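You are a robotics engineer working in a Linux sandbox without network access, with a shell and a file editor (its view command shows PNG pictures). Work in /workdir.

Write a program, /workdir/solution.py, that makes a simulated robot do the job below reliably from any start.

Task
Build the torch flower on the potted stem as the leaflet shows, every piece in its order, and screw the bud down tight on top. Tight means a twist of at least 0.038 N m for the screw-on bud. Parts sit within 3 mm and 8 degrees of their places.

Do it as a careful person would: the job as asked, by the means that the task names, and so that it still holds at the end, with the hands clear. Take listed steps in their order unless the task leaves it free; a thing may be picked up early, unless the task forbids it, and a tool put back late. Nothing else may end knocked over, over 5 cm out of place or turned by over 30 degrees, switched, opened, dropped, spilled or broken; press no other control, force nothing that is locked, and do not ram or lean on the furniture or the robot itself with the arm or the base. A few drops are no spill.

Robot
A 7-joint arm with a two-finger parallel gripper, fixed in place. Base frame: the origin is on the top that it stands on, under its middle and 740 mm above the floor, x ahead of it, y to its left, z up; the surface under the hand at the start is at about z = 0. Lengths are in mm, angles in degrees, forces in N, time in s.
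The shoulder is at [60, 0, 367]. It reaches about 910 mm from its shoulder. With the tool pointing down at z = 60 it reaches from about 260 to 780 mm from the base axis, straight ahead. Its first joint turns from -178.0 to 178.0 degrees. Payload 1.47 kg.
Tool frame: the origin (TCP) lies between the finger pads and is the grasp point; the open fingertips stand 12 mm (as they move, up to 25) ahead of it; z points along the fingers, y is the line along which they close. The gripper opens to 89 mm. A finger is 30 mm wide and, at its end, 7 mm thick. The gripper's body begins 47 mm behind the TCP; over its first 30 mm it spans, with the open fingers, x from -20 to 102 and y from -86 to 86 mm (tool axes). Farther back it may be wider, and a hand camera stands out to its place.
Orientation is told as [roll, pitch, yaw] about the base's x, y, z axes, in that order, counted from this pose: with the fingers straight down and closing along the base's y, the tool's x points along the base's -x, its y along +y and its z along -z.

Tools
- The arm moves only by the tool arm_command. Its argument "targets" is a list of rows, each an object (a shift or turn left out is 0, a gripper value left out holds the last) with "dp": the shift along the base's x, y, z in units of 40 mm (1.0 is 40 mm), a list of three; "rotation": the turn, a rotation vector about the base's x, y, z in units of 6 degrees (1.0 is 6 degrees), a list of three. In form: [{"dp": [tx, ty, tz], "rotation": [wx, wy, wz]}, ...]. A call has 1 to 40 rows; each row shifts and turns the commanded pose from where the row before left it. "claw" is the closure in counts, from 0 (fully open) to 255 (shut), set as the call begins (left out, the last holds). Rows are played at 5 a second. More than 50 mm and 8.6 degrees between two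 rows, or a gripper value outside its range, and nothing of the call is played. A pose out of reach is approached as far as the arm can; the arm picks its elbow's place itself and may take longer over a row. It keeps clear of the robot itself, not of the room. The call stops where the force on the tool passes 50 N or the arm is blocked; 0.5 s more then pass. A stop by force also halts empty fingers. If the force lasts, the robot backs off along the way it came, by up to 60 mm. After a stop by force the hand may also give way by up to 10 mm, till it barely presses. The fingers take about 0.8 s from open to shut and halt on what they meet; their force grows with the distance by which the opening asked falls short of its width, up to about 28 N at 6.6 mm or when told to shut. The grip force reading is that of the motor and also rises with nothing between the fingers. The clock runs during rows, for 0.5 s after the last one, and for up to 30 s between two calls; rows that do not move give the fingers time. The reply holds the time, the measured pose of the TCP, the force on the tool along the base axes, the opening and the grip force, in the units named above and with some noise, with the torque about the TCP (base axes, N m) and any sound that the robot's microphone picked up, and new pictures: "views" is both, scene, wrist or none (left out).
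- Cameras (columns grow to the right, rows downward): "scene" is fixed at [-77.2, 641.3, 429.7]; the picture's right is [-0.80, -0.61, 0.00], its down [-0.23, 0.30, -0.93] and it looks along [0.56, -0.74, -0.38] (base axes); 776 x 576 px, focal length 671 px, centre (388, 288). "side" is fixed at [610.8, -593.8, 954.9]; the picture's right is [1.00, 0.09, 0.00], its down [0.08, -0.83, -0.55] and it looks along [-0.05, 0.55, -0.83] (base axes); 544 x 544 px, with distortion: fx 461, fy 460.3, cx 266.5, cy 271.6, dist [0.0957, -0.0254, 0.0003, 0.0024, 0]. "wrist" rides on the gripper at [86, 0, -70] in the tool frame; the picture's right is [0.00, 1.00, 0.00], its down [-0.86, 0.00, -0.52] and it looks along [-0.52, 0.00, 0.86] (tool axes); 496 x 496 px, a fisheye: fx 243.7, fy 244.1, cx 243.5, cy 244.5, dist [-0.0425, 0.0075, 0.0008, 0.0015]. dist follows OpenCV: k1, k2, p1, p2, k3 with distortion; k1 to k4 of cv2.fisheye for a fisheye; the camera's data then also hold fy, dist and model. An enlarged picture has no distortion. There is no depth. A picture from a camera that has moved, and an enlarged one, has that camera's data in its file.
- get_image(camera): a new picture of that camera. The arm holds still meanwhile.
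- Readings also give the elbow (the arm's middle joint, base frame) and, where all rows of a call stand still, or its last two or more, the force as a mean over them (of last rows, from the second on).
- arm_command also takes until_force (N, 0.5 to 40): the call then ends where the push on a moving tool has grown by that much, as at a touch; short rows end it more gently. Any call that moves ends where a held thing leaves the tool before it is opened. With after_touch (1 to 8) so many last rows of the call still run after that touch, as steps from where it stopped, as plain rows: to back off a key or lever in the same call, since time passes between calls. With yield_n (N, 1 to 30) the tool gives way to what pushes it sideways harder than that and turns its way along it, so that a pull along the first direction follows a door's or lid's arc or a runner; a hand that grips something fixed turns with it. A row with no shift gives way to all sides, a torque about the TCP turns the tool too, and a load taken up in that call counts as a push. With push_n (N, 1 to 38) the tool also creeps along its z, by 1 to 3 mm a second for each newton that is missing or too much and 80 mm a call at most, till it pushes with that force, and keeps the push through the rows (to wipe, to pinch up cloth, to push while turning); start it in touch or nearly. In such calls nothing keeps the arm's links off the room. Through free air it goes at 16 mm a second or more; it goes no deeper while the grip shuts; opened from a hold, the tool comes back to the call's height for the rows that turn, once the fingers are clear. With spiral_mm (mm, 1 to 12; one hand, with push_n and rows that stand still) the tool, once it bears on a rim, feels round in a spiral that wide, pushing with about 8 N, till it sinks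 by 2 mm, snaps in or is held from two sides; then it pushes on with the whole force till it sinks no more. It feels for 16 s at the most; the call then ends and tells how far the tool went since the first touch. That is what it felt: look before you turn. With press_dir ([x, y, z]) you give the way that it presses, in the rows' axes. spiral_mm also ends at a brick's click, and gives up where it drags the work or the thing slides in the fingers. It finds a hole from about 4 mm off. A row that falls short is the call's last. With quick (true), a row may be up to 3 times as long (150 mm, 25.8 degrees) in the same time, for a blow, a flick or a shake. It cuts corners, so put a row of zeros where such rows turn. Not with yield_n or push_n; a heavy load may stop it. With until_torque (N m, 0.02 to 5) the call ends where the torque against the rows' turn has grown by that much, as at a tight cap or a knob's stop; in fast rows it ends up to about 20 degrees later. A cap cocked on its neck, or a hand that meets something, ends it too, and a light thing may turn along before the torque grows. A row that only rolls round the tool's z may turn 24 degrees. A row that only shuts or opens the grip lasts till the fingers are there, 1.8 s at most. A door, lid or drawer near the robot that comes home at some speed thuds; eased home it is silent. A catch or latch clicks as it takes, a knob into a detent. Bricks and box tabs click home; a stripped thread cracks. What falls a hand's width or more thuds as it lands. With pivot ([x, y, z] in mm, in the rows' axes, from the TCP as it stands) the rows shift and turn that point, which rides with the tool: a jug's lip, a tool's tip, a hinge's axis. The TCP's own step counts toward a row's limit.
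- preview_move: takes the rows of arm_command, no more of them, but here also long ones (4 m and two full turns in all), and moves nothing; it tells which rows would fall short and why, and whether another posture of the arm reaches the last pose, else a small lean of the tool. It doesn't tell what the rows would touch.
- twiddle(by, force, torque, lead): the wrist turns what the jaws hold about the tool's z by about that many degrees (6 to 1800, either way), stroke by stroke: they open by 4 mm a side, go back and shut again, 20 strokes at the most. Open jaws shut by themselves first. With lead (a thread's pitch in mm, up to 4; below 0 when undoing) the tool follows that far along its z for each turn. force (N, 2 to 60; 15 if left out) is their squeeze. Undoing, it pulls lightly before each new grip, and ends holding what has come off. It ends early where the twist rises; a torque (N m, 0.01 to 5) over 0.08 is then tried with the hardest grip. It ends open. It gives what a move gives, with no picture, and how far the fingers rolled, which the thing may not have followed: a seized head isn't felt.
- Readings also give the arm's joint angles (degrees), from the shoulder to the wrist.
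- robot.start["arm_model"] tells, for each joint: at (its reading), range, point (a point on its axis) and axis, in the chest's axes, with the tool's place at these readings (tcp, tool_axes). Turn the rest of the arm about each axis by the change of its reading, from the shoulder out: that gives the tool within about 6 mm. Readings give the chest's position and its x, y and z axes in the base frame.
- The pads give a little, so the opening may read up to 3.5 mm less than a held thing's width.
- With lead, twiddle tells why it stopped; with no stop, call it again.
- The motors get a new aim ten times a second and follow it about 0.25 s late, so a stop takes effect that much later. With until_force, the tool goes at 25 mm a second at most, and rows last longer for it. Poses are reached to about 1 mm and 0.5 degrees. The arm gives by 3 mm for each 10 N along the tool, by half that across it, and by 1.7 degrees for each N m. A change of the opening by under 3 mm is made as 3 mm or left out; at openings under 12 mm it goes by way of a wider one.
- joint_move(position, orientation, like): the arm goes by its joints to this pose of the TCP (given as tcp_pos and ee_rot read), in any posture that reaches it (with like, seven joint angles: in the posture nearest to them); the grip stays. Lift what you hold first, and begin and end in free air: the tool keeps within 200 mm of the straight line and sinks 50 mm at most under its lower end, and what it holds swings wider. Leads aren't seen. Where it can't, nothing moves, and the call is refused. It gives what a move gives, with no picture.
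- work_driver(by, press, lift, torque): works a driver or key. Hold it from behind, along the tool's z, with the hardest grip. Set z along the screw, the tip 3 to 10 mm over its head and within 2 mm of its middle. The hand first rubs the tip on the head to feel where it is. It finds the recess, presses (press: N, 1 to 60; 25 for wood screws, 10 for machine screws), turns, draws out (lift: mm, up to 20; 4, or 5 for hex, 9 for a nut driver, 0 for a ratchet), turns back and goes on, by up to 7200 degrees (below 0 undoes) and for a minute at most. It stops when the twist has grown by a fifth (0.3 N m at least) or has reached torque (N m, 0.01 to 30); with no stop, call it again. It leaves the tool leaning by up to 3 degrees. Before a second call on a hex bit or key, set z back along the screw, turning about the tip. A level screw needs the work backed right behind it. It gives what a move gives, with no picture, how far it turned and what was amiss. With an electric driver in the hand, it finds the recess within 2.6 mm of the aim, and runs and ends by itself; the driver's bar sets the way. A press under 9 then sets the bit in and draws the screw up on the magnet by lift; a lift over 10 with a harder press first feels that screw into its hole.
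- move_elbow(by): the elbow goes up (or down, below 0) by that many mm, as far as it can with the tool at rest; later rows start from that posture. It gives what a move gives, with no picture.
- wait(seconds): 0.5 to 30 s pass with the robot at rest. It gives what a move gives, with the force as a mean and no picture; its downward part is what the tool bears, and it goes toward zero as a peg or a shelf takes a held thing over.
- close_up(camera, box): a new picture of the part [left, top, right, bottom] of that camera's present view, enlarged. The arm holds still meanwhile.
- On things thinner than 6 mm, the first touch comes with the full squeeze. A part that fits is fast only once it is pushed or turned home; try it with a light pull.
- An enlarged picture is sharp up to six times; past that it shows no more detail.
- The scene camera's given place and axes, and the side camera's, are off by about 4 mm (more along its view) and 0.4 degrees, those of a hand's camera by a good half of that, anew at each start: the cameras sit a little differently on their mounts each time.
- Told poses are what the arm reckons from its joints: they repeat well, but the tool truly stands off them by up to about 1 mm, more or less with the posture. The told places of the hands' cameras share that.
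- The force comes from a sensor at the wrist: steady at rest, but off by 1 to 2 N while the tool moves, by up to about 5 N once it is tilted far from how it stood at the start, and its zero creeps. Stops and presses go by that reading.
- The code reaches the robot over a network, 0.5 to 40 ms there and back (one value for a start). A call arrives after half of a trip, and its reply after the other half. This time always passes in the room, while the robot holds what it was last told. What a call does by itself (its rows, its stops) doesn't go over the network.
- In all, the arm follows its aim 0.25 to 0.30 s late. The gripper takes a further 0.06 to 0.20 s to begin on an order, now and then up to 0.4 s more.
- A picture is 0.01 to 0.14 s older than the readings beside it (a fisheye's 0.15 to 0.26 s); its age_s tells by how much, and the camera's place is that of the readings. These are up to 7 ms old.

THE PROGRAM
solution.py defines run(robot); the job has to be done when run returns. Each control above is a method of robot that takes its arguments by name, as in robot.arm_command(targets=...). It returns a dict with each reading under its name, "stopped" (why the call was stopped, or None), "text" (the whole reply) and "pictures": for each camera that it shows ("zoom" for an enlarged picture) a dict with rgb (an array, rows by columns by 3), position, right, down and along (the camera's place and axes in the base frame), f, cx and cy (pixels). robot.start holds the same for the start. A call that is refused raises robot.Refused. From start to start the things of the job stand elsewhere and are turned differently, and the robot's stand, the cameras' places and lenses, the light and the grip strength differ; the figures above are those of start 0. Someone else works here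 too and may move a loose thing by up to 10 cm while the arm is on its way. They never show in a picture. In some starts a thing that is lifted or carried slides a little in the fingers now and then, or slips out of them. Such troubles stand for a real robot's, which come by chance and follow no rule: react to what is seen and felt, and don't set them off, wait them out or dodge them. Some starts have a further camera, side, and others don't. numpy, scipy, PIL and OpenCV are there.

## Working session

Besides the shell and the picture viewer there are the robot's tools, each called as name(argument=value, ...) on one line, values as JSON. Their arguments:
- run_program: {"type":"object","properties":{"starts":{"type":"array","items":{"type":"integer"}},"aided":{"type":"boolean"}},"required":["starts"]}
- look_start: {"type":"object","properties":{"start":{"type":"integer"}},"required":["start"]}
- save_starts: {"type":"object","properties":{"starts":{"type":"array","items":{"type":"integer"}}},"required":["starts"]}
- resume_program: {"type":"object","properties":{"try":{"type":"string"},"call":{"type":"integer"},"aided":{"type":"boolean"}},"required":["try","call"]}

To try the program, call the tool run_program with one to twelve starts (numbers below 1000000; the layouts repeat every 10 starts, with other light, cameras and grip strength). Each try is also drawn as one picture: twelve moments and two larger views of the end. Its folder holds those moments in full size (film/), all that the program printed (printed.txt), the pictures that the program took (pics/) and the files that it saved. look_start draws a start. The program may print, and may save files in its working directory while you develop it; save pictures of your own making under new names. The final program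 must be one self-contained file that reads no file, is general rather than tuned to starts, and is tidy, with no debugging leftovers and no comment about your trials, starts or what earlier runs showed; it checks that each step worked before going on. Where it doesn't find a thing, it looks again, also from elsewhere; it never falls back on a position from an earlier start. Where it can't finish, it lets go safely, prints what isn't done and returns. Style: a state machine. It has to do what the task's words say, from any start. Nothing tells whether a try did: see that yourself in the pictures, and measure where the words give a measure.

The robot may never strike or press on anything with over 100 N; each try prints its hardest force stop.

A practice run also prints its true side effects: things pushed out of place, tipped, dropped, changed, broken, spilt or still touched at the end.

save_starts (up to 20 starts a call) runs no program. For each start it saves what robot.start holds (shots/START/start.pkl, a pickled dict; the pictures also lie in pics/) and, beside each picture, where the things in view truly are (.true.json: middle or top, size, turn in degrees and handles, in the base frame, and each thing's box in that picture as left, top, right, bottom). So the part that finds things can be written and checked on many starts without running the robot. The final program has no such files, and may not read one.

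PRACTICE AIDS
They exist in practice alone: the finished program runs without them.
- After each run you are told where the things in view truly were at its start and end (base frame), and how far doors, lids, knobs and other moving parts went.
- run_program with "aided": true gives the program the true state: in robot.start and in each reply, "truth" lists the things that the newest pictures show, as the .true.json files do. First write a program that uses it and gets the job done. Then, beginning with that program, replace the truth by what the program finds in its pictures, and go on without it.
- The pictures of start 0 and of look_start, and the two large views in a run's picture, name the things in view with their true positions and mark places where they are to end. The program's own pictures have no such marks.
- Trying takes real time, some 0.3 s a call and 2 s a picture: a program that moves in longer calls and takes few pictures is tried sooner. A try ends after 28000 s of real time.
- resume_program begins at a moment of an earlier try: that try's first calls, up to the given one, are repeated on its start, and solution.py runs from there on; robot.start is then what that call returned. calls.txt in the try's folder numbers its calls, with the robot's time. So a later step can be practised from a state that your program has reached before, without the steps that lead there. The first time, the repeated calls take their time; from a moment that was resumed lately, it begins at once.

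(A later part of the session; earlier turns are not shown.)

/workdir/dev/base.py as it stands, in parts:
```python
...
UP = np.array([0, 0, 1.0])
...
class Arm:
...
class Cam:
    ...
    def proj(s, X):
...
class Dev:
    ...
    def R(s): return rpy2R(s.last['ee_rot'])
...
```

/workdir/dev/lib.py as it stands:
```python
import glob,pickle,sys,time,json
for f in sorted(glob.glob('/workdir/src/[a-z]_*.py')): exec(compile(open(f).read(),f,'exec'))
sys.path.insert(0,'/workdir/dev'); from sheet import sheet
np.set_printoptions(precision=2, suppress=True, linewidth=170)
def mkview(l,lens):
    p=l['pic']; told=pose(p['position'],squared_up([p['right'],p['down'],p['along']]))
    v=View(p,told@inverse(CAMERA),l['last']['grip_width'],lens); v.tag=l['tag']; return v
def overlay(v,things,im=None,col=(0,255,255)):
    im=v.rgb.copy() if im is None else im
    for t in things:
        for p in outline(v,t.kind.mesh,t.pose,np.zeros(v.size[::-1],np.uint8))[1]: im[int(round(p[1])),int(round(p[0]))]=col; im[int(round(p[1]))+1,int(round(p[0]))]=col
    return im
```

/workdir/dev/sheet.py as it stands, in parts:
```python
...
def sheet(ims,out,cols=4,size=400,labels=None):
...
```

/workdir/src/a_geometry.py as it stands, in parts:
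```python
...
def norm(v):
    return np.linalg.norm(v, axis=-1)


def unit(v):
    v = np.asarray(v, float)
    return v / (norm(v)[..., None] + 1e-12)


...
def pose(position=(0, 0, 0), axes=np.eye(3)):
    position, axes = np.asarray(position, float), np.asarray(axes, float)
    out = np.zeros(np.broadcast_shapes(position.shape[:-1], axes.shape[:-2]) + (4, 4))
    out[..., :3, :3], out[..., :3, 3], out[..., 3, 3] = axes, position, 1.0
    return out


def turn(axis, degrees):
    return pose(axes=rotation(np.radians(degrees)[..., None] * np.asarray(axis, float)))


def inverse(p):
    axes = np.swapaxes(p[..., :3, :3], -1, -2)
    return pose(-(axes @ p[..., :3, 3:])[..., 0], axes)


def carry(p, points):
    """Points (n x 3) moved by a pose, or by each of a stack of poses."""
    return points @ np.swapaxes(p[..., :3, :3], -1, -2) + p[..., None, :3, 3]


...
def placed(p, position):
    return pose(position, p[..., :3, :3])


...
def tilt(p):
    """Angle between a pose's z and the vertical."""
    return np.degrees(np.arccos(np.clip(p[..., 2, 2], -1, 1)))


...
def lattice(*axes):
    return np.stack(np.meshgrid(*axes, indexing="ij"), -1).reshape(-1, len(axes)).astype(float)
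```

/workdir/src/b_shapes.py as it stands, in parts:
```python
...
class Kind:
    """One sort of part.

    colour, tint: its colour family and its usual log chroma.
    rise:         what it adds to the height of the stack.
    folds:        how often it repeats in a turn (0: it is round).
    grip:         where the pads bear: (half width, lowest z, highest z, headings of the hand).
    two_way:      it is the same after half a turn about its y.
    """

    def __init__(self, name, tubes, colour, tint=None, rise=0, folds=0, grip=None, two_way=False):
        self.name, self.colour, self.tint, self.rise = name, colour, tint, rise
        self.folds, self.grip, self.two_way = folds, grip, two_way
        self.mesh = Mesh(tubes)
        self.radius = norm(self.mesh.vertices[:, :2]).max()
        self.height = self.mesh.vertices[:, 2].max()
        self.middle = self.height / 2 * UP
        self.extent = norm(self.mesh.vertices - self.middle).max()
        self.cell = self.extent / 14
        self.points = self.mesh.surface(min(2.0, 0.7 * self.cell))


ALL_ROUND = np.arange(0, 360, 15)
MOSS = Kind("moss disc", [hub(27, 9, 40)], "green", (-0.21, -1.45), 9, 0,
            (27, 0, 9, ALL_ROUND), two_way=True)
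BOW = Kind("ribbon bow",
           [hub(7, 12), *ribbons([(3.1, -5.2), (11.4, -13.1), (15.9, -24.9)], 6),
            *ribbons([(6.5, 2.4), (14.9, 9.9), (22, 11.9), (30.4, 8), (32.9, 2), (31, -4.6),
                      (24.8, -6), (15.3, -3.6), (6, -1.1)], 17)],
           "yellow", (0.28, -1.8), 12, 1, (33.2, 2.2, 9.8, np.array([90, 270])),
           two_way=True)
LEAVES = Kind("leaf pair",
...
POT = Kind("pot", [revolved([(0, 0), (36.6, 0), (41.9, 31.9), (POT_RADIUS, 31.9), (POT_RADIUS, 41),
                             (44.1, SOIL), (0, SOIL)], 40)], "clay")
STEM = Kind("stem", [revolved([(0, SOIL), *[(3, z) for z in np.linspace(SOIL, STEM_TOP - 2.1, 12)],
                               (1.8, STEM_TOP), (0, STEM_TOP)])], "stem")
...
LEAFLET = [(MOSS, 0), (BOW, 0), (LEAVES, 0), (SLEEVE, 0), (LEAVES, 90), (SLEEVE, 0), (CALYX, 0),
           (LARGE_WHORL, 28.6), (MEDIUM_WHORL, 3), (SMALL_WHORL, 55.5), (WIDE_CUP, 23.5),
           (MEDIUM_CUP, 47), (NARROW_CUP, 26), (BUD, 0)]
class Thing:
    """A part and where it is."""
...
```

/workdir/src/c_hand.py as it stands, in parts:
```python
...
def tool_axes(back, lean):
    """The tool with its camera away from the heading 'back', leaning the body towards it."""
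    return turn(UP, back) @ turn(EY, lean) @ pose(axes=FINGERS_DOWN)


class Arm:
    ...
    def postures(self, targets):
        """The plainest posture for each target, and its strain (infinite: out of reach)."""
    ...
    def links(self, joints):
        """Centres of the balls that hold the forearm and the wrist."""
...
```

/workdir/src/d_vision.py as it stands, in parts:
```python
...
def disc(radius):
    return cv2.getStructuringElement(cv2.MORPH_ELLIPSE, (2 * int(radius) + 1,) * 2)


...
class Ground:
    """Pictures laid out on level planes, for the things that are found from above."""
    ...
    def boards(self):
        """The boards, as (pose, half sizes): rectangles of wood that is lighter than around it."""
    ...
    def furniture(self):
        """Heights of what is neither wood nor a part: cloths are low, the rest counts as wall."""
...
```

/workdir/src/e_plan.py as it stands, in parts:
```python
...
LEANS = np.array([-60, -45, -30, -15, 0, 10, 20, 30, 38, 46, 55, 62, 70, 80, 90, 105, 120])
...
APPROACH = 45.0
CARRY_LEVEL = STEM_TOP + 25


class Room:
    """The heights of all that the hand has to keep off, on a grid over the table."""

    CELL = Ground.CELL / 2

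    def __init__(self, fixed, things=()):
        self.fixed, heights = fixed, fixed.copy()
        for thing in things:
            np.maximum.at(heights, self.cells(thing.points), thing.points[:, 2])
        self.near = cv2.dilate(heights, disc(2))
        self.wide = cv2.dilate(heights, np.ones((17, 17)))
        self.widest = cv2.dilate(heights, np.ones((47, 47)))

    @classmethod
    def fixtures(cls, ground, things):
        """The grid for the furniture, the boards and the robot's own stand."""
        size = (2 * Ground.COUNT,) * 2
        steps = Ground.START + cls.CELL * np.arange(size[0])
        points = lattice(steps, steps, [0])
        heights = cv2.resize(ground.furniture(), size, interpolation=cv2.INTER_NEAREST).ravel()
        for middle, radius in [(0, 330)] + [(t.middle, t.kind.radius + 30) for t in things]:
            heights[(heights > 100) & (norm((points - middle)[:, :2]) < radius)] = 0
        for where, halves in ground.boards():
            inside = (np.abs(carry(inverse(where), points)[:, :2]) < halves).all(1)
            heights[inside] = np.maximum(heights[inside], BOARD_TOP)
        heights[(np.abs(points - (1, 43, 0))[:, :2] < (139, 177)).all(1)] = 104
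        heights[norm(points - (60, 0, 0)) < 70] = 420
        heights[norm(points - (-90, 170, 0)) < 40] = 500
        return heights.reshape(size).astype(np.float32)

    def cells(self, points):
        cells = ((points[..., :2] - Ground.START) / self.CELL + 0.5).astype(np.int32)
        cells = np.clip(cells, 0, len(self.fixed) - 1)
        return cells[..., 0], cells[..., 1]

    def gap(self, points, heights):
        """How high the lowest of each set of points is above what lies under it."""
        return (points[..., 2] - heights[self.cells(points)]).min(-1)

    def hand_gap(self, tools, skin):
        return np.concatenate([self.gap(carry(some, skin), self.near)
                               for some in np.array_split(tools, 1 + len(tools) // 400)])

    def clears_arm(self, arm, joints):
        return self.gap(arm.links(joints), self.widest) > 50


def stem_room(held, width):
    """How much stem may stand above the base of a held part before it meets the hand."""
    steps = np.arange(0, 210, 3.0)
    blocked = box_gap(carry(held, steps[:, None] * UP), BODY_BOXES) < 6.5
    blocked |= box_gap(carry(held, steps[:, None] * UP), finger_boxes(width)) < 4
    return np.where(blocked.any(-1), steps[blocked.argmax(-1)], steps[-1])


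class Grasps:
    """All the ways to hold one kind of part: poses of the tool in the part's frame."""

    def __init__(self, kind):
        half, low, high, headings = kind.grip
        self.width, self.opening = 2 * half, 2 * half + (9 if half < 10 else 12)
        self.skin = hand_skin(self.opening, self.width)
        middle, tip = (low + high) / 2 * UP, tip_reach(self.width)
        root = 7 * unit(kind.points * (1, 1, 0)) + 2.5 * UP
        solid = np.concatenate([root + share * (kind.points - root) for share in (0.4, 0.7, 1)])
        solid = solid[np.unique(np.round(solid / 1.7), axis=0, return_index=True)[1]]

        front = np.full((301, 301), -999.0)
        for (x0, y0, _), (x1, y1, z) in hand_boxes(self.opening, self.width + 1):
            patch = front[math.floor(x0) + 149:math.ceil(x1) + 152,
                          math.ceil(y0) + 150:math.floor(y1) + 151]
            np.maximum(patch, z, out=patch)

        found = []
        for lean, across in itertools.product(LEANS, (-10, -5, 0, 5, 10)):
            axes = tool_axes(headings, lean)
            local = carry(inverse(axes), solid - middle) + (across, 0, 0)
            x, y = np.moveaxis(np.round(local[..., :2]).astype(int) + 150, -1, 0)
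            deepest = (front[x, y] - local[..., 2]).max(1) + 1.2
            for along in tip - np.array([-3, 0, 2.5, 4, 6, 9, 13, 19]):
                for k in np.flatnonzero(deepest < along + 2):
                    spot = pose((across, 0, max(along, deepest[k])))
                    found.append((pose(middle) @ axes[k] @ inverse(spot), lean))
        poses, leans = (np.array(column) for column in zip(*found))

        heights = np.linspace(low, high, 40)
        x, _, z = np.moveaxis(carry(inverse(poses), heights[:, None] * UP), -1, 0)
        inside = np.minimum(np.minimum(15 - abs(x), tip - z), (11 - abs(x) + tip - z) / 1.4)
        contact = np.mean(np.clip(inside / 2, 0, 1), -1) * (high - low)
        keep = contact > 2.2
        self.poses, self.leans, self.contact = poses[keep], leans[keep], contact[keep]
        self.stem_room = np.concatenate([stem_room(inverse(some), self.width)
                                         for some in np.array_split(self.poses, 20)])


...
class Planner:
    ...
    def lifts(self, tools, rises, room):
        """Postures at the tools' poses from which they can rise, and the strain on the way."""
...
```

```bash
cd /workdir; cat > dev/t13.py <<'EOF'
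exec(open('/workdir/dev/lib.py').read())
K={k.name:k for k,_ in LEAFLET}; K['pot']=POT; K['stem']=STEM
s=24
D=pickle.load(open(f'runs/009_start{s}/log.pkl','rb')); H,B,T=pickle.load(open(f'dev/scene{s}.pkl','rb'))
T=[Thing(K[n],p) for n,p in T]; T=T[:2]+[t for t in T[2:] if any(u['name']==t.kind.name and norm(u['centre']-t.middle)<9 for u in D['known'])]
class G: furniture=lambda:H; boards=lambda:B
fixed=Room.fixtures(G,T); arm=Arm(D['start']); P=Planner(arm); print(np.degrees(arm.limits).T)
room=Room(fixed,T[:1]+T[2:]); foot=T[0].pose[:3,3]+[0,0,63]
table = placed(tool_axes(HEADINGS[:, None], LEANS), foot + 25 * UP)
j,st=P.lifts(table,np.array(CARRY_LEVEL-foot[2]),room); print(LEANS); print(np.where(np.isfinite(st),st*10,-1).round().astype(int)[::2])
for k in (MOSS,BOW,LEAVES,SLEEVE,CALYX,SMALL_WHORL,BUD):
    g=Grasps(k); print(k.name,len(g.poses),[(int(l),round(float(g.contact[g.leans==l].max()),1),int(g.stem_room[g.leans==l].max())) for l in LEANS if (g.leans==l).any()])
print([(t.kind.name,t.pose[:3,3].round(1),tilt(t.pose).round(1)) for t in T])
im=np.clip(Room(fixed,T).near*3+30,0,255).astype(np.uint8)[450:950,200:1000][::-1,::-1]; cv2.imwrite('v/a.png',im)
EOF
python3 dev/t13.py
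```

```text
[[-175. -116. -175.   -3. -175.  -95. -175.]
 [ 175.  118.  175.  181.  175.  178.  175.]]
[-60 -45 -30 -15   0  10  20  30  38  46  55  62  70  80  90 105 120]
[[ 6  5  4  3  0  1  1  1  2  3  3  2  2 -1 -1 -1 -1]
 [ 7  7  6  4  0  5  9 11 11 11 10 -1 -1 -1 -1 -1 -1]
 [-1 22 -1 17 -1 -1 -1 -1 -1 -1 -1 -1 -1 -1 -1 -1 -1]
 [11  8  9  7 11 15 17 -1 -1 -1 -1 -1 -1 -1 -1 -1 -1]
 [ 7  6  5  3  0  0  4 -1 -1 -1 -1 -1 -1 -1 -1 -1 -1]
 [ 5  5  4  3  0  1  1  1  1  1  2  2  2  2 -1 -1 -1]
 [ 4  4  3  2  0  1  2  2  2  2  2  2  3  3  3 -1 -1]
 [ 3  3  2  2  0  1  2  3  3  3  3  3  4  6  6 -1 -1]
 [ 2  2  2  1  0  2  3  3  4  4  4  6  8 -1 17 -1 -1]
 [ 2  1  1  1  0  2  4  4  8  6  6  5  5 -1 -1 -1 -1]
 [ 1  1  1  0  0  1  5 10  7  6  4 -1 -1 -1 -1 -1 -1]
 [-1 -1  0  0  0  0  5 -1 -1  5  5  7 18 -1 -1 -1 -1]
 [-1 -1 -1  0  0  1  6 -1 -1  4  3  5 16 -1 -1 -1 -1]
 [-1 -1 -1  1  0  2  4  9  7  6  5  4  4 14 -1 -1 -1]
 [ 2  1  1  1  0  2  3  4  5  5  6  6  5  9 -1 -1 -1]
 [ 2  2  2  1  0  2  3  3  3  4  4  5 13 11 13 -1 -1]
 [ 3  3  3  2  0  1  2  2  2  3  3  3  3  3 -1 -1 -1]
 [ 4  4  3  2  0  1  1  2  2  2  2  2  2  3 -1 -1 -1]]
moss disc 13632 [(-60, 9.0, 207), (-45, 9.0, 207), (-30, 9.0, 207), (-15, 9.0, 102), (0, 9.0, 69), (10, 9.0, 69), (20, 9.0, 75), (30, 9.0, 129), (38, 9.0, 132), (46, 9.0, 129), (55, 9.0, 207), (62, 9.0, 207), (70, 9.0, 207), (80, 9.0, 207), (90, 9.0, 207), (105, 9.0, 207), (120, 9.0, 207)]
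ribbon bow 1100 [(-60, 7.6, 207), (-45, 7.6, 207), (-30, 7.6, 207), (-15, 7.6, 99), (0, 7.6, 66), (10, 7.6, 69), (20, 7.6, 72), (30, 7.6, 126), (38, 7.6, 132), (46, 7.6, 126), (55, 7.6, 207), (62, 7.6, 207), (70, 7.6, 207), (80, 7.6, 207), (90, 7.6, 207), (105, 7.6, 207), (120, 7.6, 207)]
leaf pair 583 [(-60, 11.5, 207), (-45, 14.0, 207), (-30, 13.8, 126), (-15, 9.4, 81), (0, 5.5, 78), (10, 7.5, 78), (20, 11.0, 81), (30, 13.8, 138), (38, 14.0, 135), (46, 14.0, 132), (55, 11.8, 207), (62, 11.4, 207), (120, 11.5, 207)]
stem sleeve 14880 [(-60, 16.0, 207), (-45, 16.0, 207), (-30, 16.0, 207), (-15, 16.0, 114), (0, 16.0, 78), (10, 16.0, 78), (20, 16.0, 132), (30, 16.0, 138), (38, 16.0, 135), (46, 16.0, 135), (55, 16.0, 207), (62, 16.0, 207), (70, 16.0, 207), (80, 16.0, 207), (90, 16.0, 207), (105, 16.0, 207), (120, 16.0, 207)]
calyx 0 []
small whorl 13 [(-15, 2.3, 81), (0, 2.6, 78), (10, 2.4, 81)]
screw-on bud 14880 [(-60, 18.0, 207), (-45, 18.0, 207), (-30, 18.0, 207), (-15, 18.0, 135), (0, 18.0, 99), (10, 18.0, 99), (20, 18.0, 153), (30, 18.0, 159), (38, 18.0, 156), (46, 18.0, 156), (55, 18.0, 207), (62, 18.0, 207), (70, 18.0, 207), (80, 18.0, 207), (90, 18.0, 207), (105, 18.0, 207), (120, 18.0, 207)]
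[('pot', array([391.7, 347.8,  -0. ]), np.float64(0.0)), ('stem', array([391.7, 347.8,  -0. ]), np.float64(0.0)), ('leaf pair', array([128.4, 492.4,   3.6]), np.float64(29.4)), ('leaf pair', array([-26.3, 438.3,   4.7]), np.float64(40.8)), ('large whorl', array([721.4, 418.5,  16.9]), np.float64(0.2)), ('medium whorl', array([534.1, 422. ,  17.8]), np.float64(0.3)), ('small whorl', array([733.4, 285.3,  16.6]), np.float64(0.8)), ('wide petal cup', array([638. , 318.5,  17.6]), np.float64(7.1)), ('ribbon bow', array([209.7, 182.8,   8.7]), np.float64(22.9)), ('medium petal cup', array([580.2, 240.9,  16.3]), np.float64(0.9)), ('moss disc', array([ 44.9, 237.3,  17.7]), np.float64(1.0)), ('narrow petal cup', array([671.6, 178.2,  10.7]), np.float64(48.6)), ('calyx', array([124.6, 308. ,  17.9]), np.float64(0.8)), ('stem sleeve', array([254.5, 472. ,  -0.6]), np.float64(0.6))]
```

View /workdir/v/a.png

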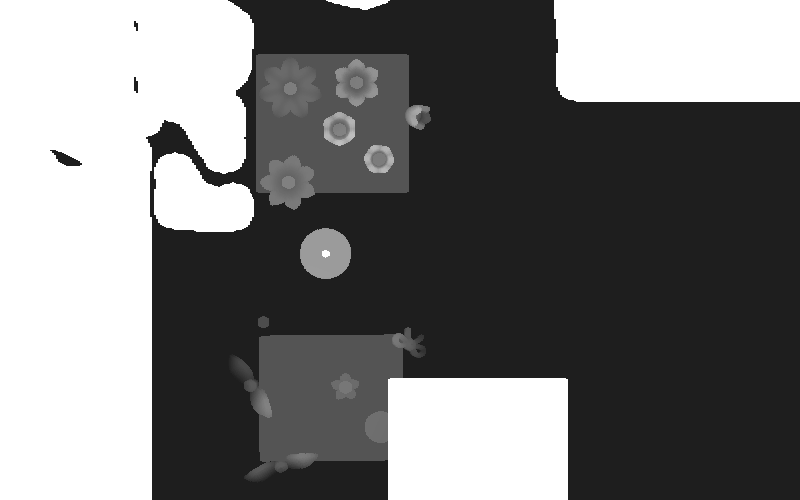

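```bash
cd /workdir; ls shots/4/pics shots/14/pics; python3 - <<'EOF'
exec(open('/workdir/dev/lib.py').read())
ims=[]
for s in (4,14,5,8):
    st=pickle.load(open(f'shots/{s}/start.pkl','rb')); ims+=[st['pictures'][k]['rgb'] for k in st['pictures']]
sheet(ims[:8],'v/a.png',4,500)
for s in range(20,30):
    K=pickle.load(open(f'runs/009_start{s}/log.pkl','rb'))['known']
    print(s,[(t['name'][:6],t['centre'],t['tilt']) for t in K if norm(np.array(t['centre'][:2])-[60,0])<262 and 'board' not in t['name']])
EOF
```

```text
shots/14/pics:
000_scene.json
000_scene.png
000_scene.true.json
000_side.json
000_side.png
000_side.true.json
000_wrist.json
000_wrist.png
000_wrist.true.json

shots/4/pics:
000_scene.json
000_scene.png
000_scene.true.json
000_side.json
000_side.png
000_side.true.json
000_wrist.json
000_wrist.png
000_wrist.true.json
20 [('moss d', [239.0, 92.0, 23.0], 0)]
21 [('moss d', [165.0, 133.0, 23.0], 0), ('leaf p', [245.0, -24.0, 11.0], 57), ('calyx', [272.0, 124.0, 24.0], 0)]
22 [('moss d', [16.0, 234.0, 23.0], 0)]
23 [('moss d', [226.0, -90.0, 23.0], 0), ('screw-', [309.0, 23.0, 12.0], 88)]
24 [('moss d', [46.0, 238.0, 23.0], 0), ('ribbon', [209.0, 182.0, 15.0], 23)]
25 [('moss d', [80.0, 236.0, 23.0], 0), ('leaf p', [237.0, 174.0, 12.0], 66)]
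26 [('moss d', [177.0, -43.0, 23.0], 0), ('calyx', [314.0, 18.0, 24.0], 0)]
27 [('moss d', [191.0, 83.0, 23.0], 0), ('stem s', [198.0, 175.0, 26.0], 0), ('stem s', [180.0, 206.0, 8.0], 0)]
28 [('moss d', [55.0, 235.0, 23.0], 0)]
29 [('medium', [140.0, -245.0, 35.0], 0), ('narrow', [94.0, -158.0, 17.0], 0)]
```

View /workdir/v/a.png

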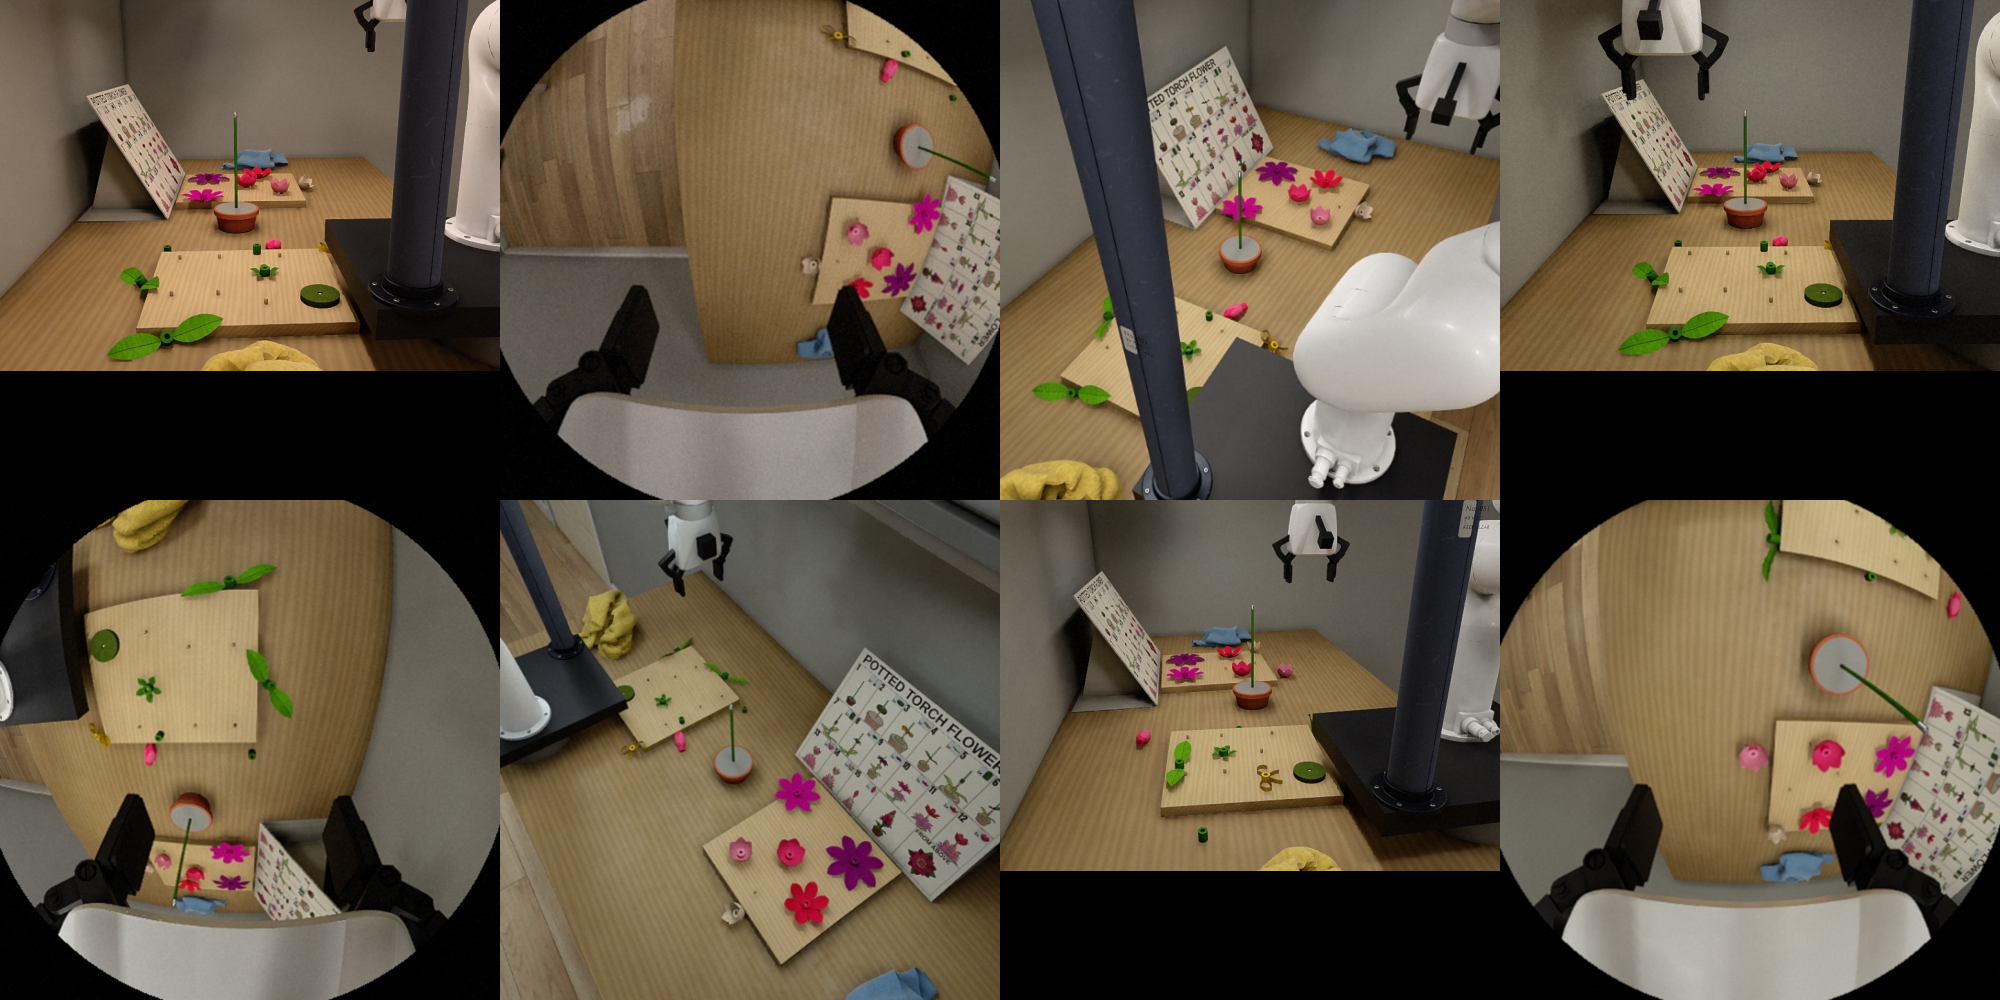

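```bash
cd /workdir; cat > dev/t14.py <<'EOF'
exec(open('/workdir/dev/lib.py').read())
import base as B
lo,hi=np.array([-135,-130,70.]),np.array([137,217,100.])
E=[]
for ax in range(3):
    for a in (lo,hi):
        for b in (lo,hi):
            p=np.zeros((60,3)); p[:,ax]=np.linspace(lo[ax],hi[ax],60); p[:,(ax+1)%3]=a[(ax+1)%3]; p[:,(ax+2)%3]=b[(ax+2)%3]; E.append(p)
for z in (110,200,300,400): E.append(np.array([-90,170,z])+35*turn(UP,np.arange(0,360,15))[:,:3,0])
E=np.concatenate(E); ims=[]
for s,k in ((4,'scene'),(4,'side'),(14,'wrist'),(14,'side'),(6,'scene'),(9,'scene'),(1,'scene'),(12,'scene')):
    d=pickle.load(open(f'shots/{s}/start.pkl','rb'))['pictures'][k]; c=B.Cam(d); im=(255*(d['rgb']/255)**.55).astype(np.uint8)
    u=c.proj(E[(E-c.p)@c.R[:,2]>30]); m=np.clip(np.median(u,0),160,np.array(im.shape[1::-1])-160).astype(int)
    im=cv2.resize(im[m[1]-160:m[1]+160,m[0]-160:m[0]+160],None,fx=1.5,fy=1.5,interpolation=cv2.INTER_CUBIC)
    for p in (u-m+160)*1.5: cv2.circle(im,(int(p[0]),int(p[1])),1,(0,255,255),-1)
    ims.append(im)
sheet(ims,'v/a.png',4,480)
EOF
python3 dev/t14.py
```

```text
(no output)
```

View /workdir/v/a.png

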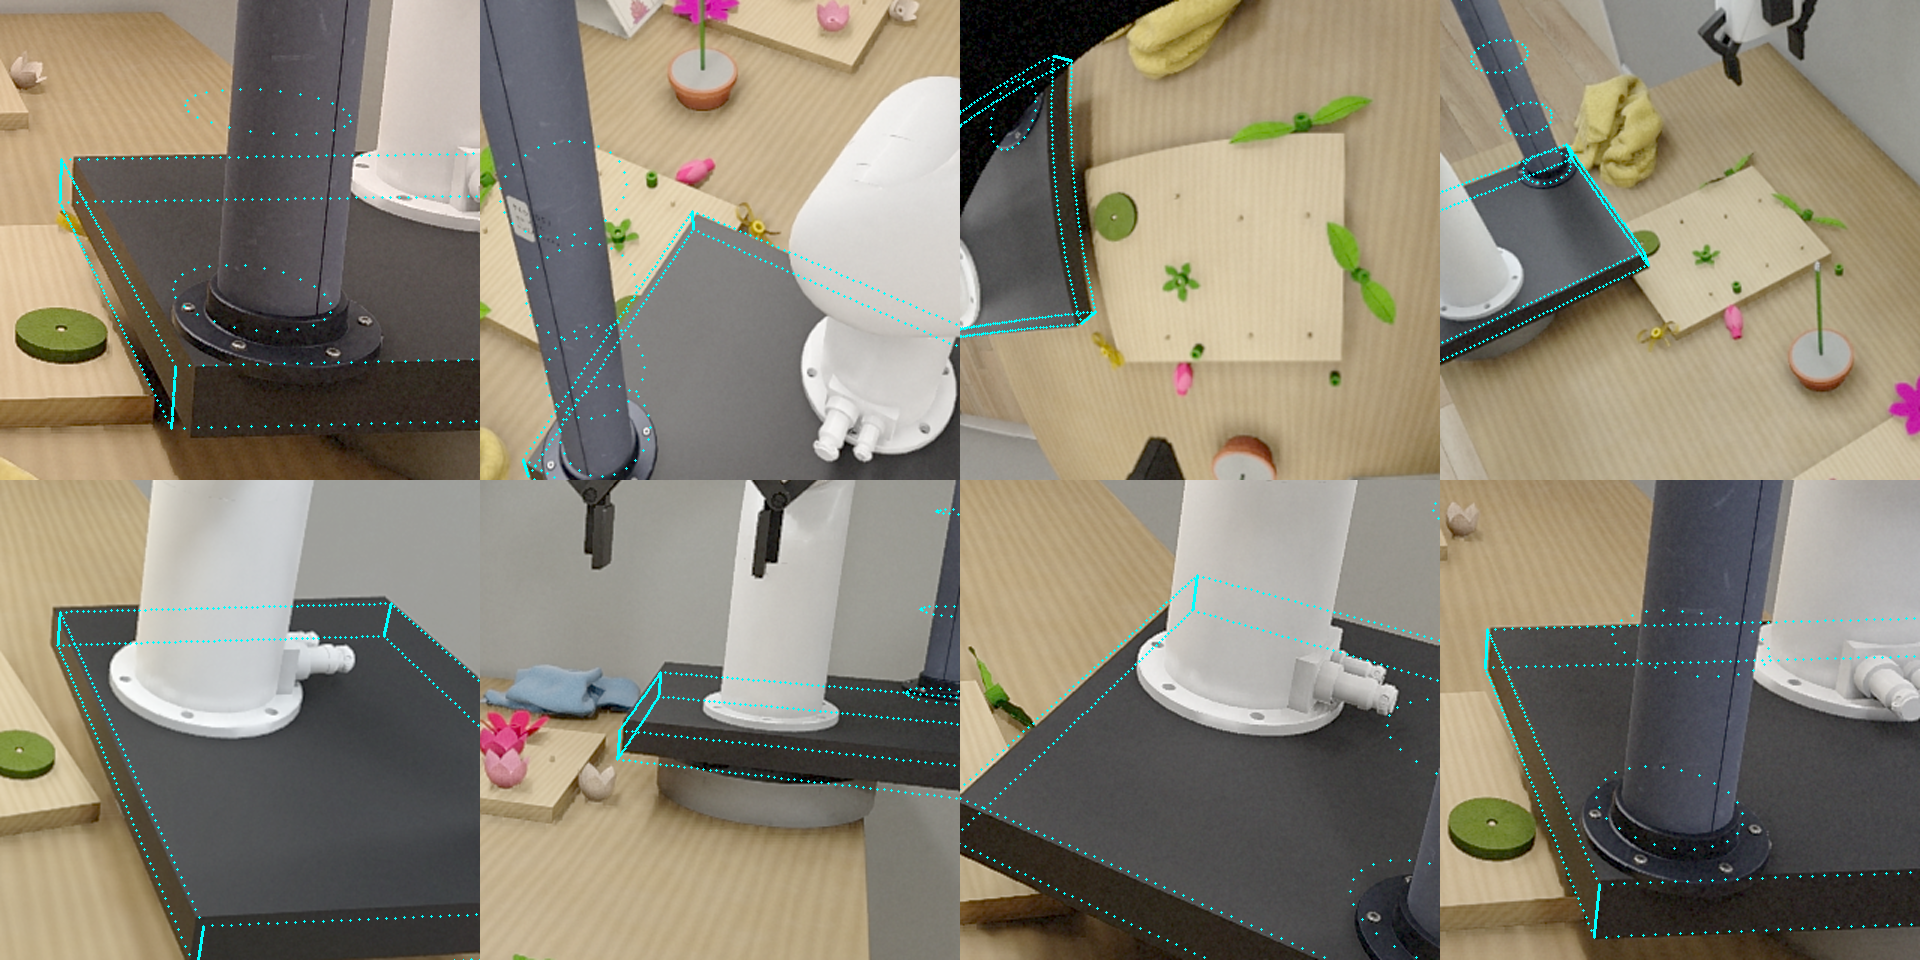

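```bash
cd /workdir; cat > dev/t13.py <<'EOF'
exec(open('/workdir/dev/lib.py').read())
k=LEAVES; P=k.points; r=norm(P[:,:2]); 
for a in (7.5,8.2,9,10,12,15,20,25,30): m=(r>a)&(r<a+1); print(a,P[m,2].max().round(1) if m.any() else None,end='; ')
print()
for k in (LEAVES,CALYX,LARGE_WHORL,SMALL_WHORL):
    g=Grasps(k); b=np.degrees(np.arctan2(-g.poses[:,0,1],g.poses[:,1,1])).round()%360
    print(k.name,{int(x):int((b==x).sum()) for x in np.unique(b)})
EOF
python3 dev/t13.py
```

```text
7.5 14.0; 8.2 4.4; 9 4.4; 10 4.7; 12 5.0; 15 6.6; 20 7.6; 25 9.7; 30 11.3; 
leaf pair {0: 109, 15: 49, 30: 14, 45: 6, 60: 8, 75: 8, 90: 17, 105: 10, 120: 5, 135: 6, 150: 14, 165: 49, 180: 104, 195: 49, 210: 14, 225: 6, 240: 6, 255: 8, 270: 17, 285: 10, 300: 5, 315: 6, 330: 14, 345: 49}
calyx {}
large whorl {0: 29, 15: 30, 30: 30, 45: 29, 60: 29, 75: 28, 90: 29, 105: 29, 120: 29, 135: 29, 150: 29, 165: 28, 180: 30, 195: 27, 210: 28, 225: 30, 240: 29, 255: 27, 270: 29, 285: 30, 300: 29, 315: 27, 330: 31, 345: 30}
small whorl {45: 2, 75: 1, 90: 1, 105: 1, 135: 1, 150: 1, 210: 1, 225: 1, 255: 1, 285: 1, 315: 1, 330: 1}
```

```bash
cd /workdir; python3 - <<'EOF'
s=open('src/e_plan.py').read()
a=s.index('class Room:'); b=s.index('def stem_room(')
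s=s[:a]+'''class Room:
    """The heights of all that the hand has to keep off, on a grid over the table.

    The plate of the robot's stand floats above the table, so things may lie under its edge.
    """

    CELL = Ground.CELL / 2

    def __init__(self, fixed, things=()):
        heights = fixed.copy()
        for thing in things:
            np.maximum.at(heights, self.cells(thing.points), thing.points[:, 2])
        self.beneath = cv2.dilate(heights, disc(2))
        (x0, x1), (y0, y1) = self.cells(PLATE)
        np.maximum(heights[x0:x1 + 1, y0:y1 + 1], PLATE[1, 2], out=heights[x0:x1 + 1, y0:y1 + 1])
        self.near = cv2.dilate(heights, disc(2))
        self.wide = cv2.dilate(heights, np.ones((17, 17)))
        self.widest = cv2.dilate(heights, np.ones((47, 47)))

    @classmethod
    def fixtures(cls, ground, things):
        """The grid for the furniture, the boards and the robot's own columns."""
        size = (2 * Ground.COUNT,) * 2
        steps = Ground.START + cls.CELL * np.arange(size[0])
        points = lattice(steps, steps, [0])
        heights = cv2.resize(ground.furniture(), size, interpolation=cv2.INTER_NEAREST).ravel()
        for middle, radius in [(0 * UP, 340)] + [(t.middle, t.kind.radius + 30) for t in things]:
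            heights[(heights > 100) & (norm((points - middle)[:, :2]) < radius)] = 0
        for where, halves in ground.boards():
            inside = (np.abs(carry(inverse(where), points)[:, :2]) < halves).all(1)
            heights[inside] = np.maximum(heights[inside], BOARD_TOP)
        for x, y, radius, height in COLUMNS:
            heights[norm(points - (x, y, 0)) < radius] = height
        return heights.reshape(size).astype(np.float32)

    @classmethod
    def cells(cls, points):
        cells = ((points[..., :2] - Ground.START) / cls.CELL + 0.5).astype(np.int32)
        cells = np.clip(cells, 0, 2 * Ground.COUNT - 1)
        return cells[..., 0], cells[..., 1]

    def gap(self, points, heights):
        """How high the lowest of each set of points is above what lies under it."""
        return (points[..., 2] - heights[self.cells(points)]).min(-1)

    def hand_gap(self, tools, skin):
        gaps = []
        for some in np.array_split(tools, 1 + len(tools) // 400):
            points = carry(some, skin)
            cells, z = self.cells(points), points[..., 2]
            gaps.append((z - np.where(z < PLATE[0, 2], self.beneath[cells], self.near[cells])).min(1))
        return np.concatenate(gaps)

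    def clears_arm(self, arm, joints):
        return self.gap(arm.links(joints), self.widest) > 50


'''+s[b:]
s=s.replace("CARRY_LEVEL = STEM_TOP + 25\n","""CARRY_LEVEL = STEM_TOP + 25
PLATE = np.array([(-137, -137, 65), (137, 217, 102)], float)
COLUMNS = [(0, 0, 128, 102), (60, 0, 66, 420), (-90, 168, 36, 900)]
""")
s=s.replace("(-10, -5, 0, 5, 10))","(-19, -15, -11, -6, 0, 6, 11, 15, 19))").replace(".max(1) + 1.2",".max(1) + 0.3")
s=s.replace("np.array([-3, 0, 2.5, 4, 6, 9, 13, 19])","np.array([-6, -3, -0.5, 1.5, 3.5, 6, 9, 14])").replace("deepest < along + 2)","deepest < along + 2.5)")
s=s.replace("np.clip(inside / 2, 0, 1)","np.clip(inside / 1.5, 0, 1)").replace("contact > 2.2","contact > 1.5")
open('src/e_plan.py','w').write(s)
EOF
cat > dev/t13.py <<'EOF'
exec(open('/workdir/dev/lib.py').read())
for k in (MOSS,LEAVES,CALYX,LARGE_WHORL,MEDIUM_WHORL,SMALL_WHORL):
    t0=time.time(); g=Grasps(k); print(k.name,len(g.poses),round(time.time()-t0,1),[(int(l),round(float(g.contact[g.leans==l].max()),1)) for l in LEANS if (g.leans==l).any() and l>=0])
EOF
python3 dev/t13.py;  python3 dev/t12.py 24 26
```

```text
moss disc 14424 2.5 [(0, 9.0), (10, 9.0), (20, 9.0), (30, 9.0), (38, 9.0), (46, 9.0), (55, 9.0), (62, 9.0), (70, 9.0), (80, 9.0), (90, 9.0), (105, 9.0), (120, 9.0)]
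leaf pair 2244 0.5 [(0, 6.6), (10, 8.7), (20, 12.2), (30, 14.0), (38, 14.0), (46, 14.0), (55, 10.9), (62, 10.6), (70, 6.2), (80, 2.3), (90, 2.4), (105, 6.2), (120, 10.7)]
calyx 362 0.2 [(0, 3.0), (10, 3.2), (20, 3.3), (30, 3.2), (38, 2.2)]
large whorl 2953 0.8 [(0, 7.9), (10, 8.3), (20, 7.6), (30, 7.1), (38, 6.3), (46, 6.1), (55, 6.5), (62, 6.7), (70, 6.7), (80, 6.8)]
medium whorl 2170 0.6 [(0, 6.7), (10, 7.1), (20, 6.7), (30, 5.6), (38, 4.9), (46, 4.9), (55, 5.0), (62, 5.2), (70, 5.6), (80, 2.8)]
small whorl 505 0.4 [(0, 3.7), (10, 3.8), (20, 3.4), (30, 4.3), (38, 4.5), (46, 4.5), (55, 1.9), (62, 2.3), (70, 2.6)]
24 pot [391.73 347.8 ]
  moss disc r238 t1 n3 cost 12.2 lean -30 wtilt 29 con 3.1 drop 78 [  0 149   1  40   1] [ 0 90 -2 71 -2] 3.9s
   ribbon bow 234.5046172893434 22.935088288737717 NO PLAN
  leaf pair r501 t29 n68 cost 6.1 lean -45 wtilt 26 con 7.3 drop 0 [  0 122 -78  21 -94] [ 0 69  8 96  9] 1.1s
  stem slee r510 t1 n69 cost 5.7 lean 38 wtilt 37 con 9.7 drop 22 [  0  82 -25  72 154] [  0  96 -26  73 152] 3.7s
  leaf pair r447 t41 n33 cost 7.8 lean 38 wtilt 4 con 3.1 drop 0 [ -1 133 -11  13 -72] [   0  104   32   68 -147] 0.6s
  calyx     r315 t1 n79 cost 7.8 lean -30 wtilt 29 con 3.1 drop 0 [  0 134 -15  47  -9] [ 0 92  7 79 10] 0.8s
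  large who r783 t0 n32 cost 4.2 lean -30 wtilt 30 con 7.1 drop 0 [ -1  56  33  28 124] [ 0 97 15 76 22] 1.5s
  medium wh r635 t0 n49 cost 5.4 lean -30 wtilt 30 con 5.0 drop 0 [ 0 94 54 34 71] [ 0 90  3 83  4] 1.2s
  small who r731 t1 n62 cost 6.0 lean 10 wtilt 10 con 3.8 drop 0 [ 0 51 -6 49 27] [  0 134   5  27 -19] 1.1s
  wide peta r662 t7 n31 cost 2.0 lean 0 wtilt 7 con 12.0 drop 0 [ 0 61  0 62 28] [  0 124   0  44  26] 1.2s
  medium pe r573 t1 n40 cost 1.8 lean 0 wtilt 1 con 13.0 drop 0 [   0  103    1   35 -122] [  0 123   0  46  56] 1.2s
  narrow pe r630 t49 n32 cost 2.7 lean 46 wtilt 10 con 13.0 drop 0 [  0  77   9  52 124] [  0 102 -37  82 139] 1.7s
26 pot [ 344.91 -336.67]
  stem slee r456 t0 n68 cost 5.6 lean 62 wtilt 62 con 9.8 drop 0 [  0  81 -39  87 156] [  0  97 -41  86 155] 1.3s
  stem slee r270 t1 n68 cost 4.1 lean -45 wtilt 46 con 9.7 drop 0 [  0 125   8  65   4] [ 0 83  0 94  0] 1.2s
  calyx     r252 t0 n59 cost 10.0 lean -30 wtilt 30 con 2.7 drop 0 [  0 157  61  33  12] [  0 104  -8  74 -11] 0.6s
  large who r806 t0 n28 cost 4.0 lean -30 wtilt 30 con 7.0 drop 0 [  -1   39  -26   35 -131] [  0 102   0  77   0] 0.7s
  medium wh r687 t0 n99 cost 5.0 lean -30 wtilt 30 con 5.6 drop 0 [ 0 80 48 37 80] [  0 102  -4  78  -6] 0.7s
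  small who r799 t0 n26 cost 6.7 lean -30 wtilt 30 con 3.8 drop 0 [  1  44  26  33 131] [  0 102   4  80   6] 0.7s
  wide peta r673 t1 n33 cost 1.9 lean 0 wtilt 1 con 12.0 drop 0 [ 0 71  0 50 21] [  0 133   0  42 -70] 0.6s
  medium pe r590 t0 n44 cost 1.8 lean 0 wtilt 0 con 13.0 drop 0 [   0   98    0   37 -101] [  0 132   0  45 140] 0.7s
  narrow pe r715 t12 n47 cost 2.6 lean 30 wtilt 18 con 12.4 drop 0 [  1  77  10  25 -26] [  0 113 -23  73 142] 0.8s
```

```bash
cd /workdir; python3 - <<'EOF'
import re
s=open('src/b_shapes.py').read()
s=s.replace("    grip:         where the pads bear: (half width, lowest z, highest z, headings of the hand).","    grips:        where the pads may bear: (half width, lowest z, highest z, headings of the hand).")
s=s.replace("folds=0, grip=None, two_way","folds=0, grips=(), two_way").replace("self.folds, self.grip, self.two_way = folds, grip, two_way","self.folds, self.grips, self.two_way = folds, grips, two_way")
s=re.sub(r"(\([\d.]+, \d+, \d+, (ALL_ROUND|np.arange\(\d+, 360, \d+\))\))",r"[\1]",s)
s=s.replace("""12, 1, (33.2, 2.2, 9.8, np.array([90, 270])),
           two_way=True)""","""12, 1,
           [(33.2, 2.2, 9.8, np.array([90, 270])), (12, 2.2, 9.8, np.array([0, 180]))], two_way=True)""")
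open('src/b_shapes.py','w').write(s)
s=open('src/e_plan.py').read()
s=s.replace('''    def __init__(self, kind):
        half, low, high, headings = kind.grip
''','''    def __init__(self, kind, half, low, high, headings):
''').replace('''"""All the ways to hold one kind of part: poses''','''"""All the ways to take one grip on a part: poses''')
s=s.replace('''        root = 7 * unit(kind.points * (1, 1, 0)) + 2.5 * UP
        solid = np.concatenate([root + share * (kind.points - root) for share in (0.4, 0.7, 1)])
''','''        stiff = kind.points[kind.points[:, 1] > (-7.5 if kind is BOW else -np.inf)]
        root = 7 * unit(stiff * (1, 1, 0)) + 2.5 * UP
        solid = np.concatenate([root + share * (stiff - root) for share in (0.4, 0.7, 1)])
''')
open('src/e_plan.py','w').write(s)
EOF
grep -n "grips\|ALL_ROUND\|arange" src/b_shapes.py | tail -18; cat > dev/t13.py <<'EOF'
exec(open('/workdir/dev/lib.py').read())
K={k.name:k for k,_ in LEAFLET}; K['pot']=POT; K['stem']=STEM
s=24
D=pickle.load(open(f'runs/009_start{s}/log.pkl','rb')); H,B,T=pickle.load(open(f'dev/scene{s}.pkl','rb'))
T=[Thing(K[n],p) for n,p in T]; T=T[:2]+[t for t in T[2:] if any(u['name']==t.kind.name and norm(u['centre']-t.middle)<9 for u in D['known'])]
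class G: furniture=lambda:H; boards=lambda:B
fixed=Room.fixtures(G,T); arm=Arm(D['start']); P=Planner(arm)
t=[t for t in T if t.kind is MOSS][0]; room=Room(fixed,[u for u in T if u is not t]); g=Grasps(MOSS,*MOSS.grips[0])
picks=t.pose@g.poses; gaps=room.hand_gap(picks,g.skin)
for l in LEANS:
    m=(g.leans==l)&(gaps>.6)
    if m.any():
        i=np.flatnonzero(m); j,st=P.lifts(picks[i],287-picks[i,2,3],room); j0,st0=arm.postures(picks[i]); print(l,m.sum(),g.contact[m].max().round(1),st.min().round(1),st0.min().round(1),np.unique(np.degrees(np.arctan2(-picks[i,0,1],picks[i,1,1])).round()))
i=np.flatnonzero((g.leans==55)&(np.abs(picks[:,1,1])<.2)&(picks[:,1,2]<0)); i=i[np.argsort(-gaps[i])[:3]]
for k in i:
    p=carry(picks[k],g.skin); c=room.cells(p); d=p[:,2]-np.where(p[:,2]<65,room.beneath[c],room.near[c]); print(gaps[k],g.contact[k],p[d.argmin()],g.skin[d.argmin()])
EOF
python3 dev/t13.py
```

```text
19:            v = np.arange(rings * around).reshape(rings, around) + vertex_count
20:            q = np.arange((rings - 1) * around).reshape(rings - 1, around) + quad_count
86:    grips:        where the pads may bear: (half width, lowest z, highest z, headings of the hand).
90:    def __init__(self, name, tubes, colour, tint=None, rise=0, folds=0, grips=(), two_way=False):
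92:        self.folds, self.grips, self.two_way = folds, grips, two_way
102:ALL_ROUND = np.arange(0, 360, 15)
105:            [(27, 0, 9, ALL_ROUND)], two_way=True)
116:              "green", (-0.51, -2.3), 14, 2, [(8, 0, 14, ALL_ROUND)])
118:              [(6.85, 0, 16, ALL_ROUND)], two_way=True)
123:             "green", (-0.64, -2.2), 12, 5, [(8, 0, 12, ALL_ROUND)])
128:                   "pink", (2.45, 2.1), 15, 7, [(8, 0, 15, ALL_ROUND)])
133:                    "pink", (2.87, 2.4), 15, 7, [(8, 0, 15, ALL_ROUND)])
138:                   "pink", (2.52, 1.14), 15, 6, [(8, 0, 15, ALL_ROUND)])
143:                "pink", (1.73, 0.78), 15, 6, [(27.5, 21, 33, np.arange(0, 360, 60))])
148:                  "pink", (0.65, 0.12), 15, 6, [(23.5, 21, 34, np.arange(0, 360, 60))])
153:                  "beige", (0.17, -0.24), 15, 5, [(21, 21, 34, np.arange(18, 360, 36))])
157:           "pink", (1.0, 0.33), 0, 0, [(13.2, 20, 38, ALL_ROUND)])
-30 2 4.8 0.0 0.0 [-89.]
-15 1 3.2 0.7 0.4 [-89.]
30 2 4.8 inf inf [91.]
38 3 3.2 inf inf [91.]
46 4 3.4 inf inf [76. 91.]
55 9 3.4 inf inf [ 76.  91. 106.]
62 11 3.7 inf inf [ 76.  91. 106.]
3.0609551885376263 2.015606366758743 [  4.94 235.46  21.06] [-15.    40.    22.07]
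1.888048283922977 3.41163925761761 [  4.97 233.84  19.89] [-15.    40.    22.07]
0.9940737805034203 2.3748024553390716 [  4.9  239.43  18.99] [-15.    40.    22.07]
```

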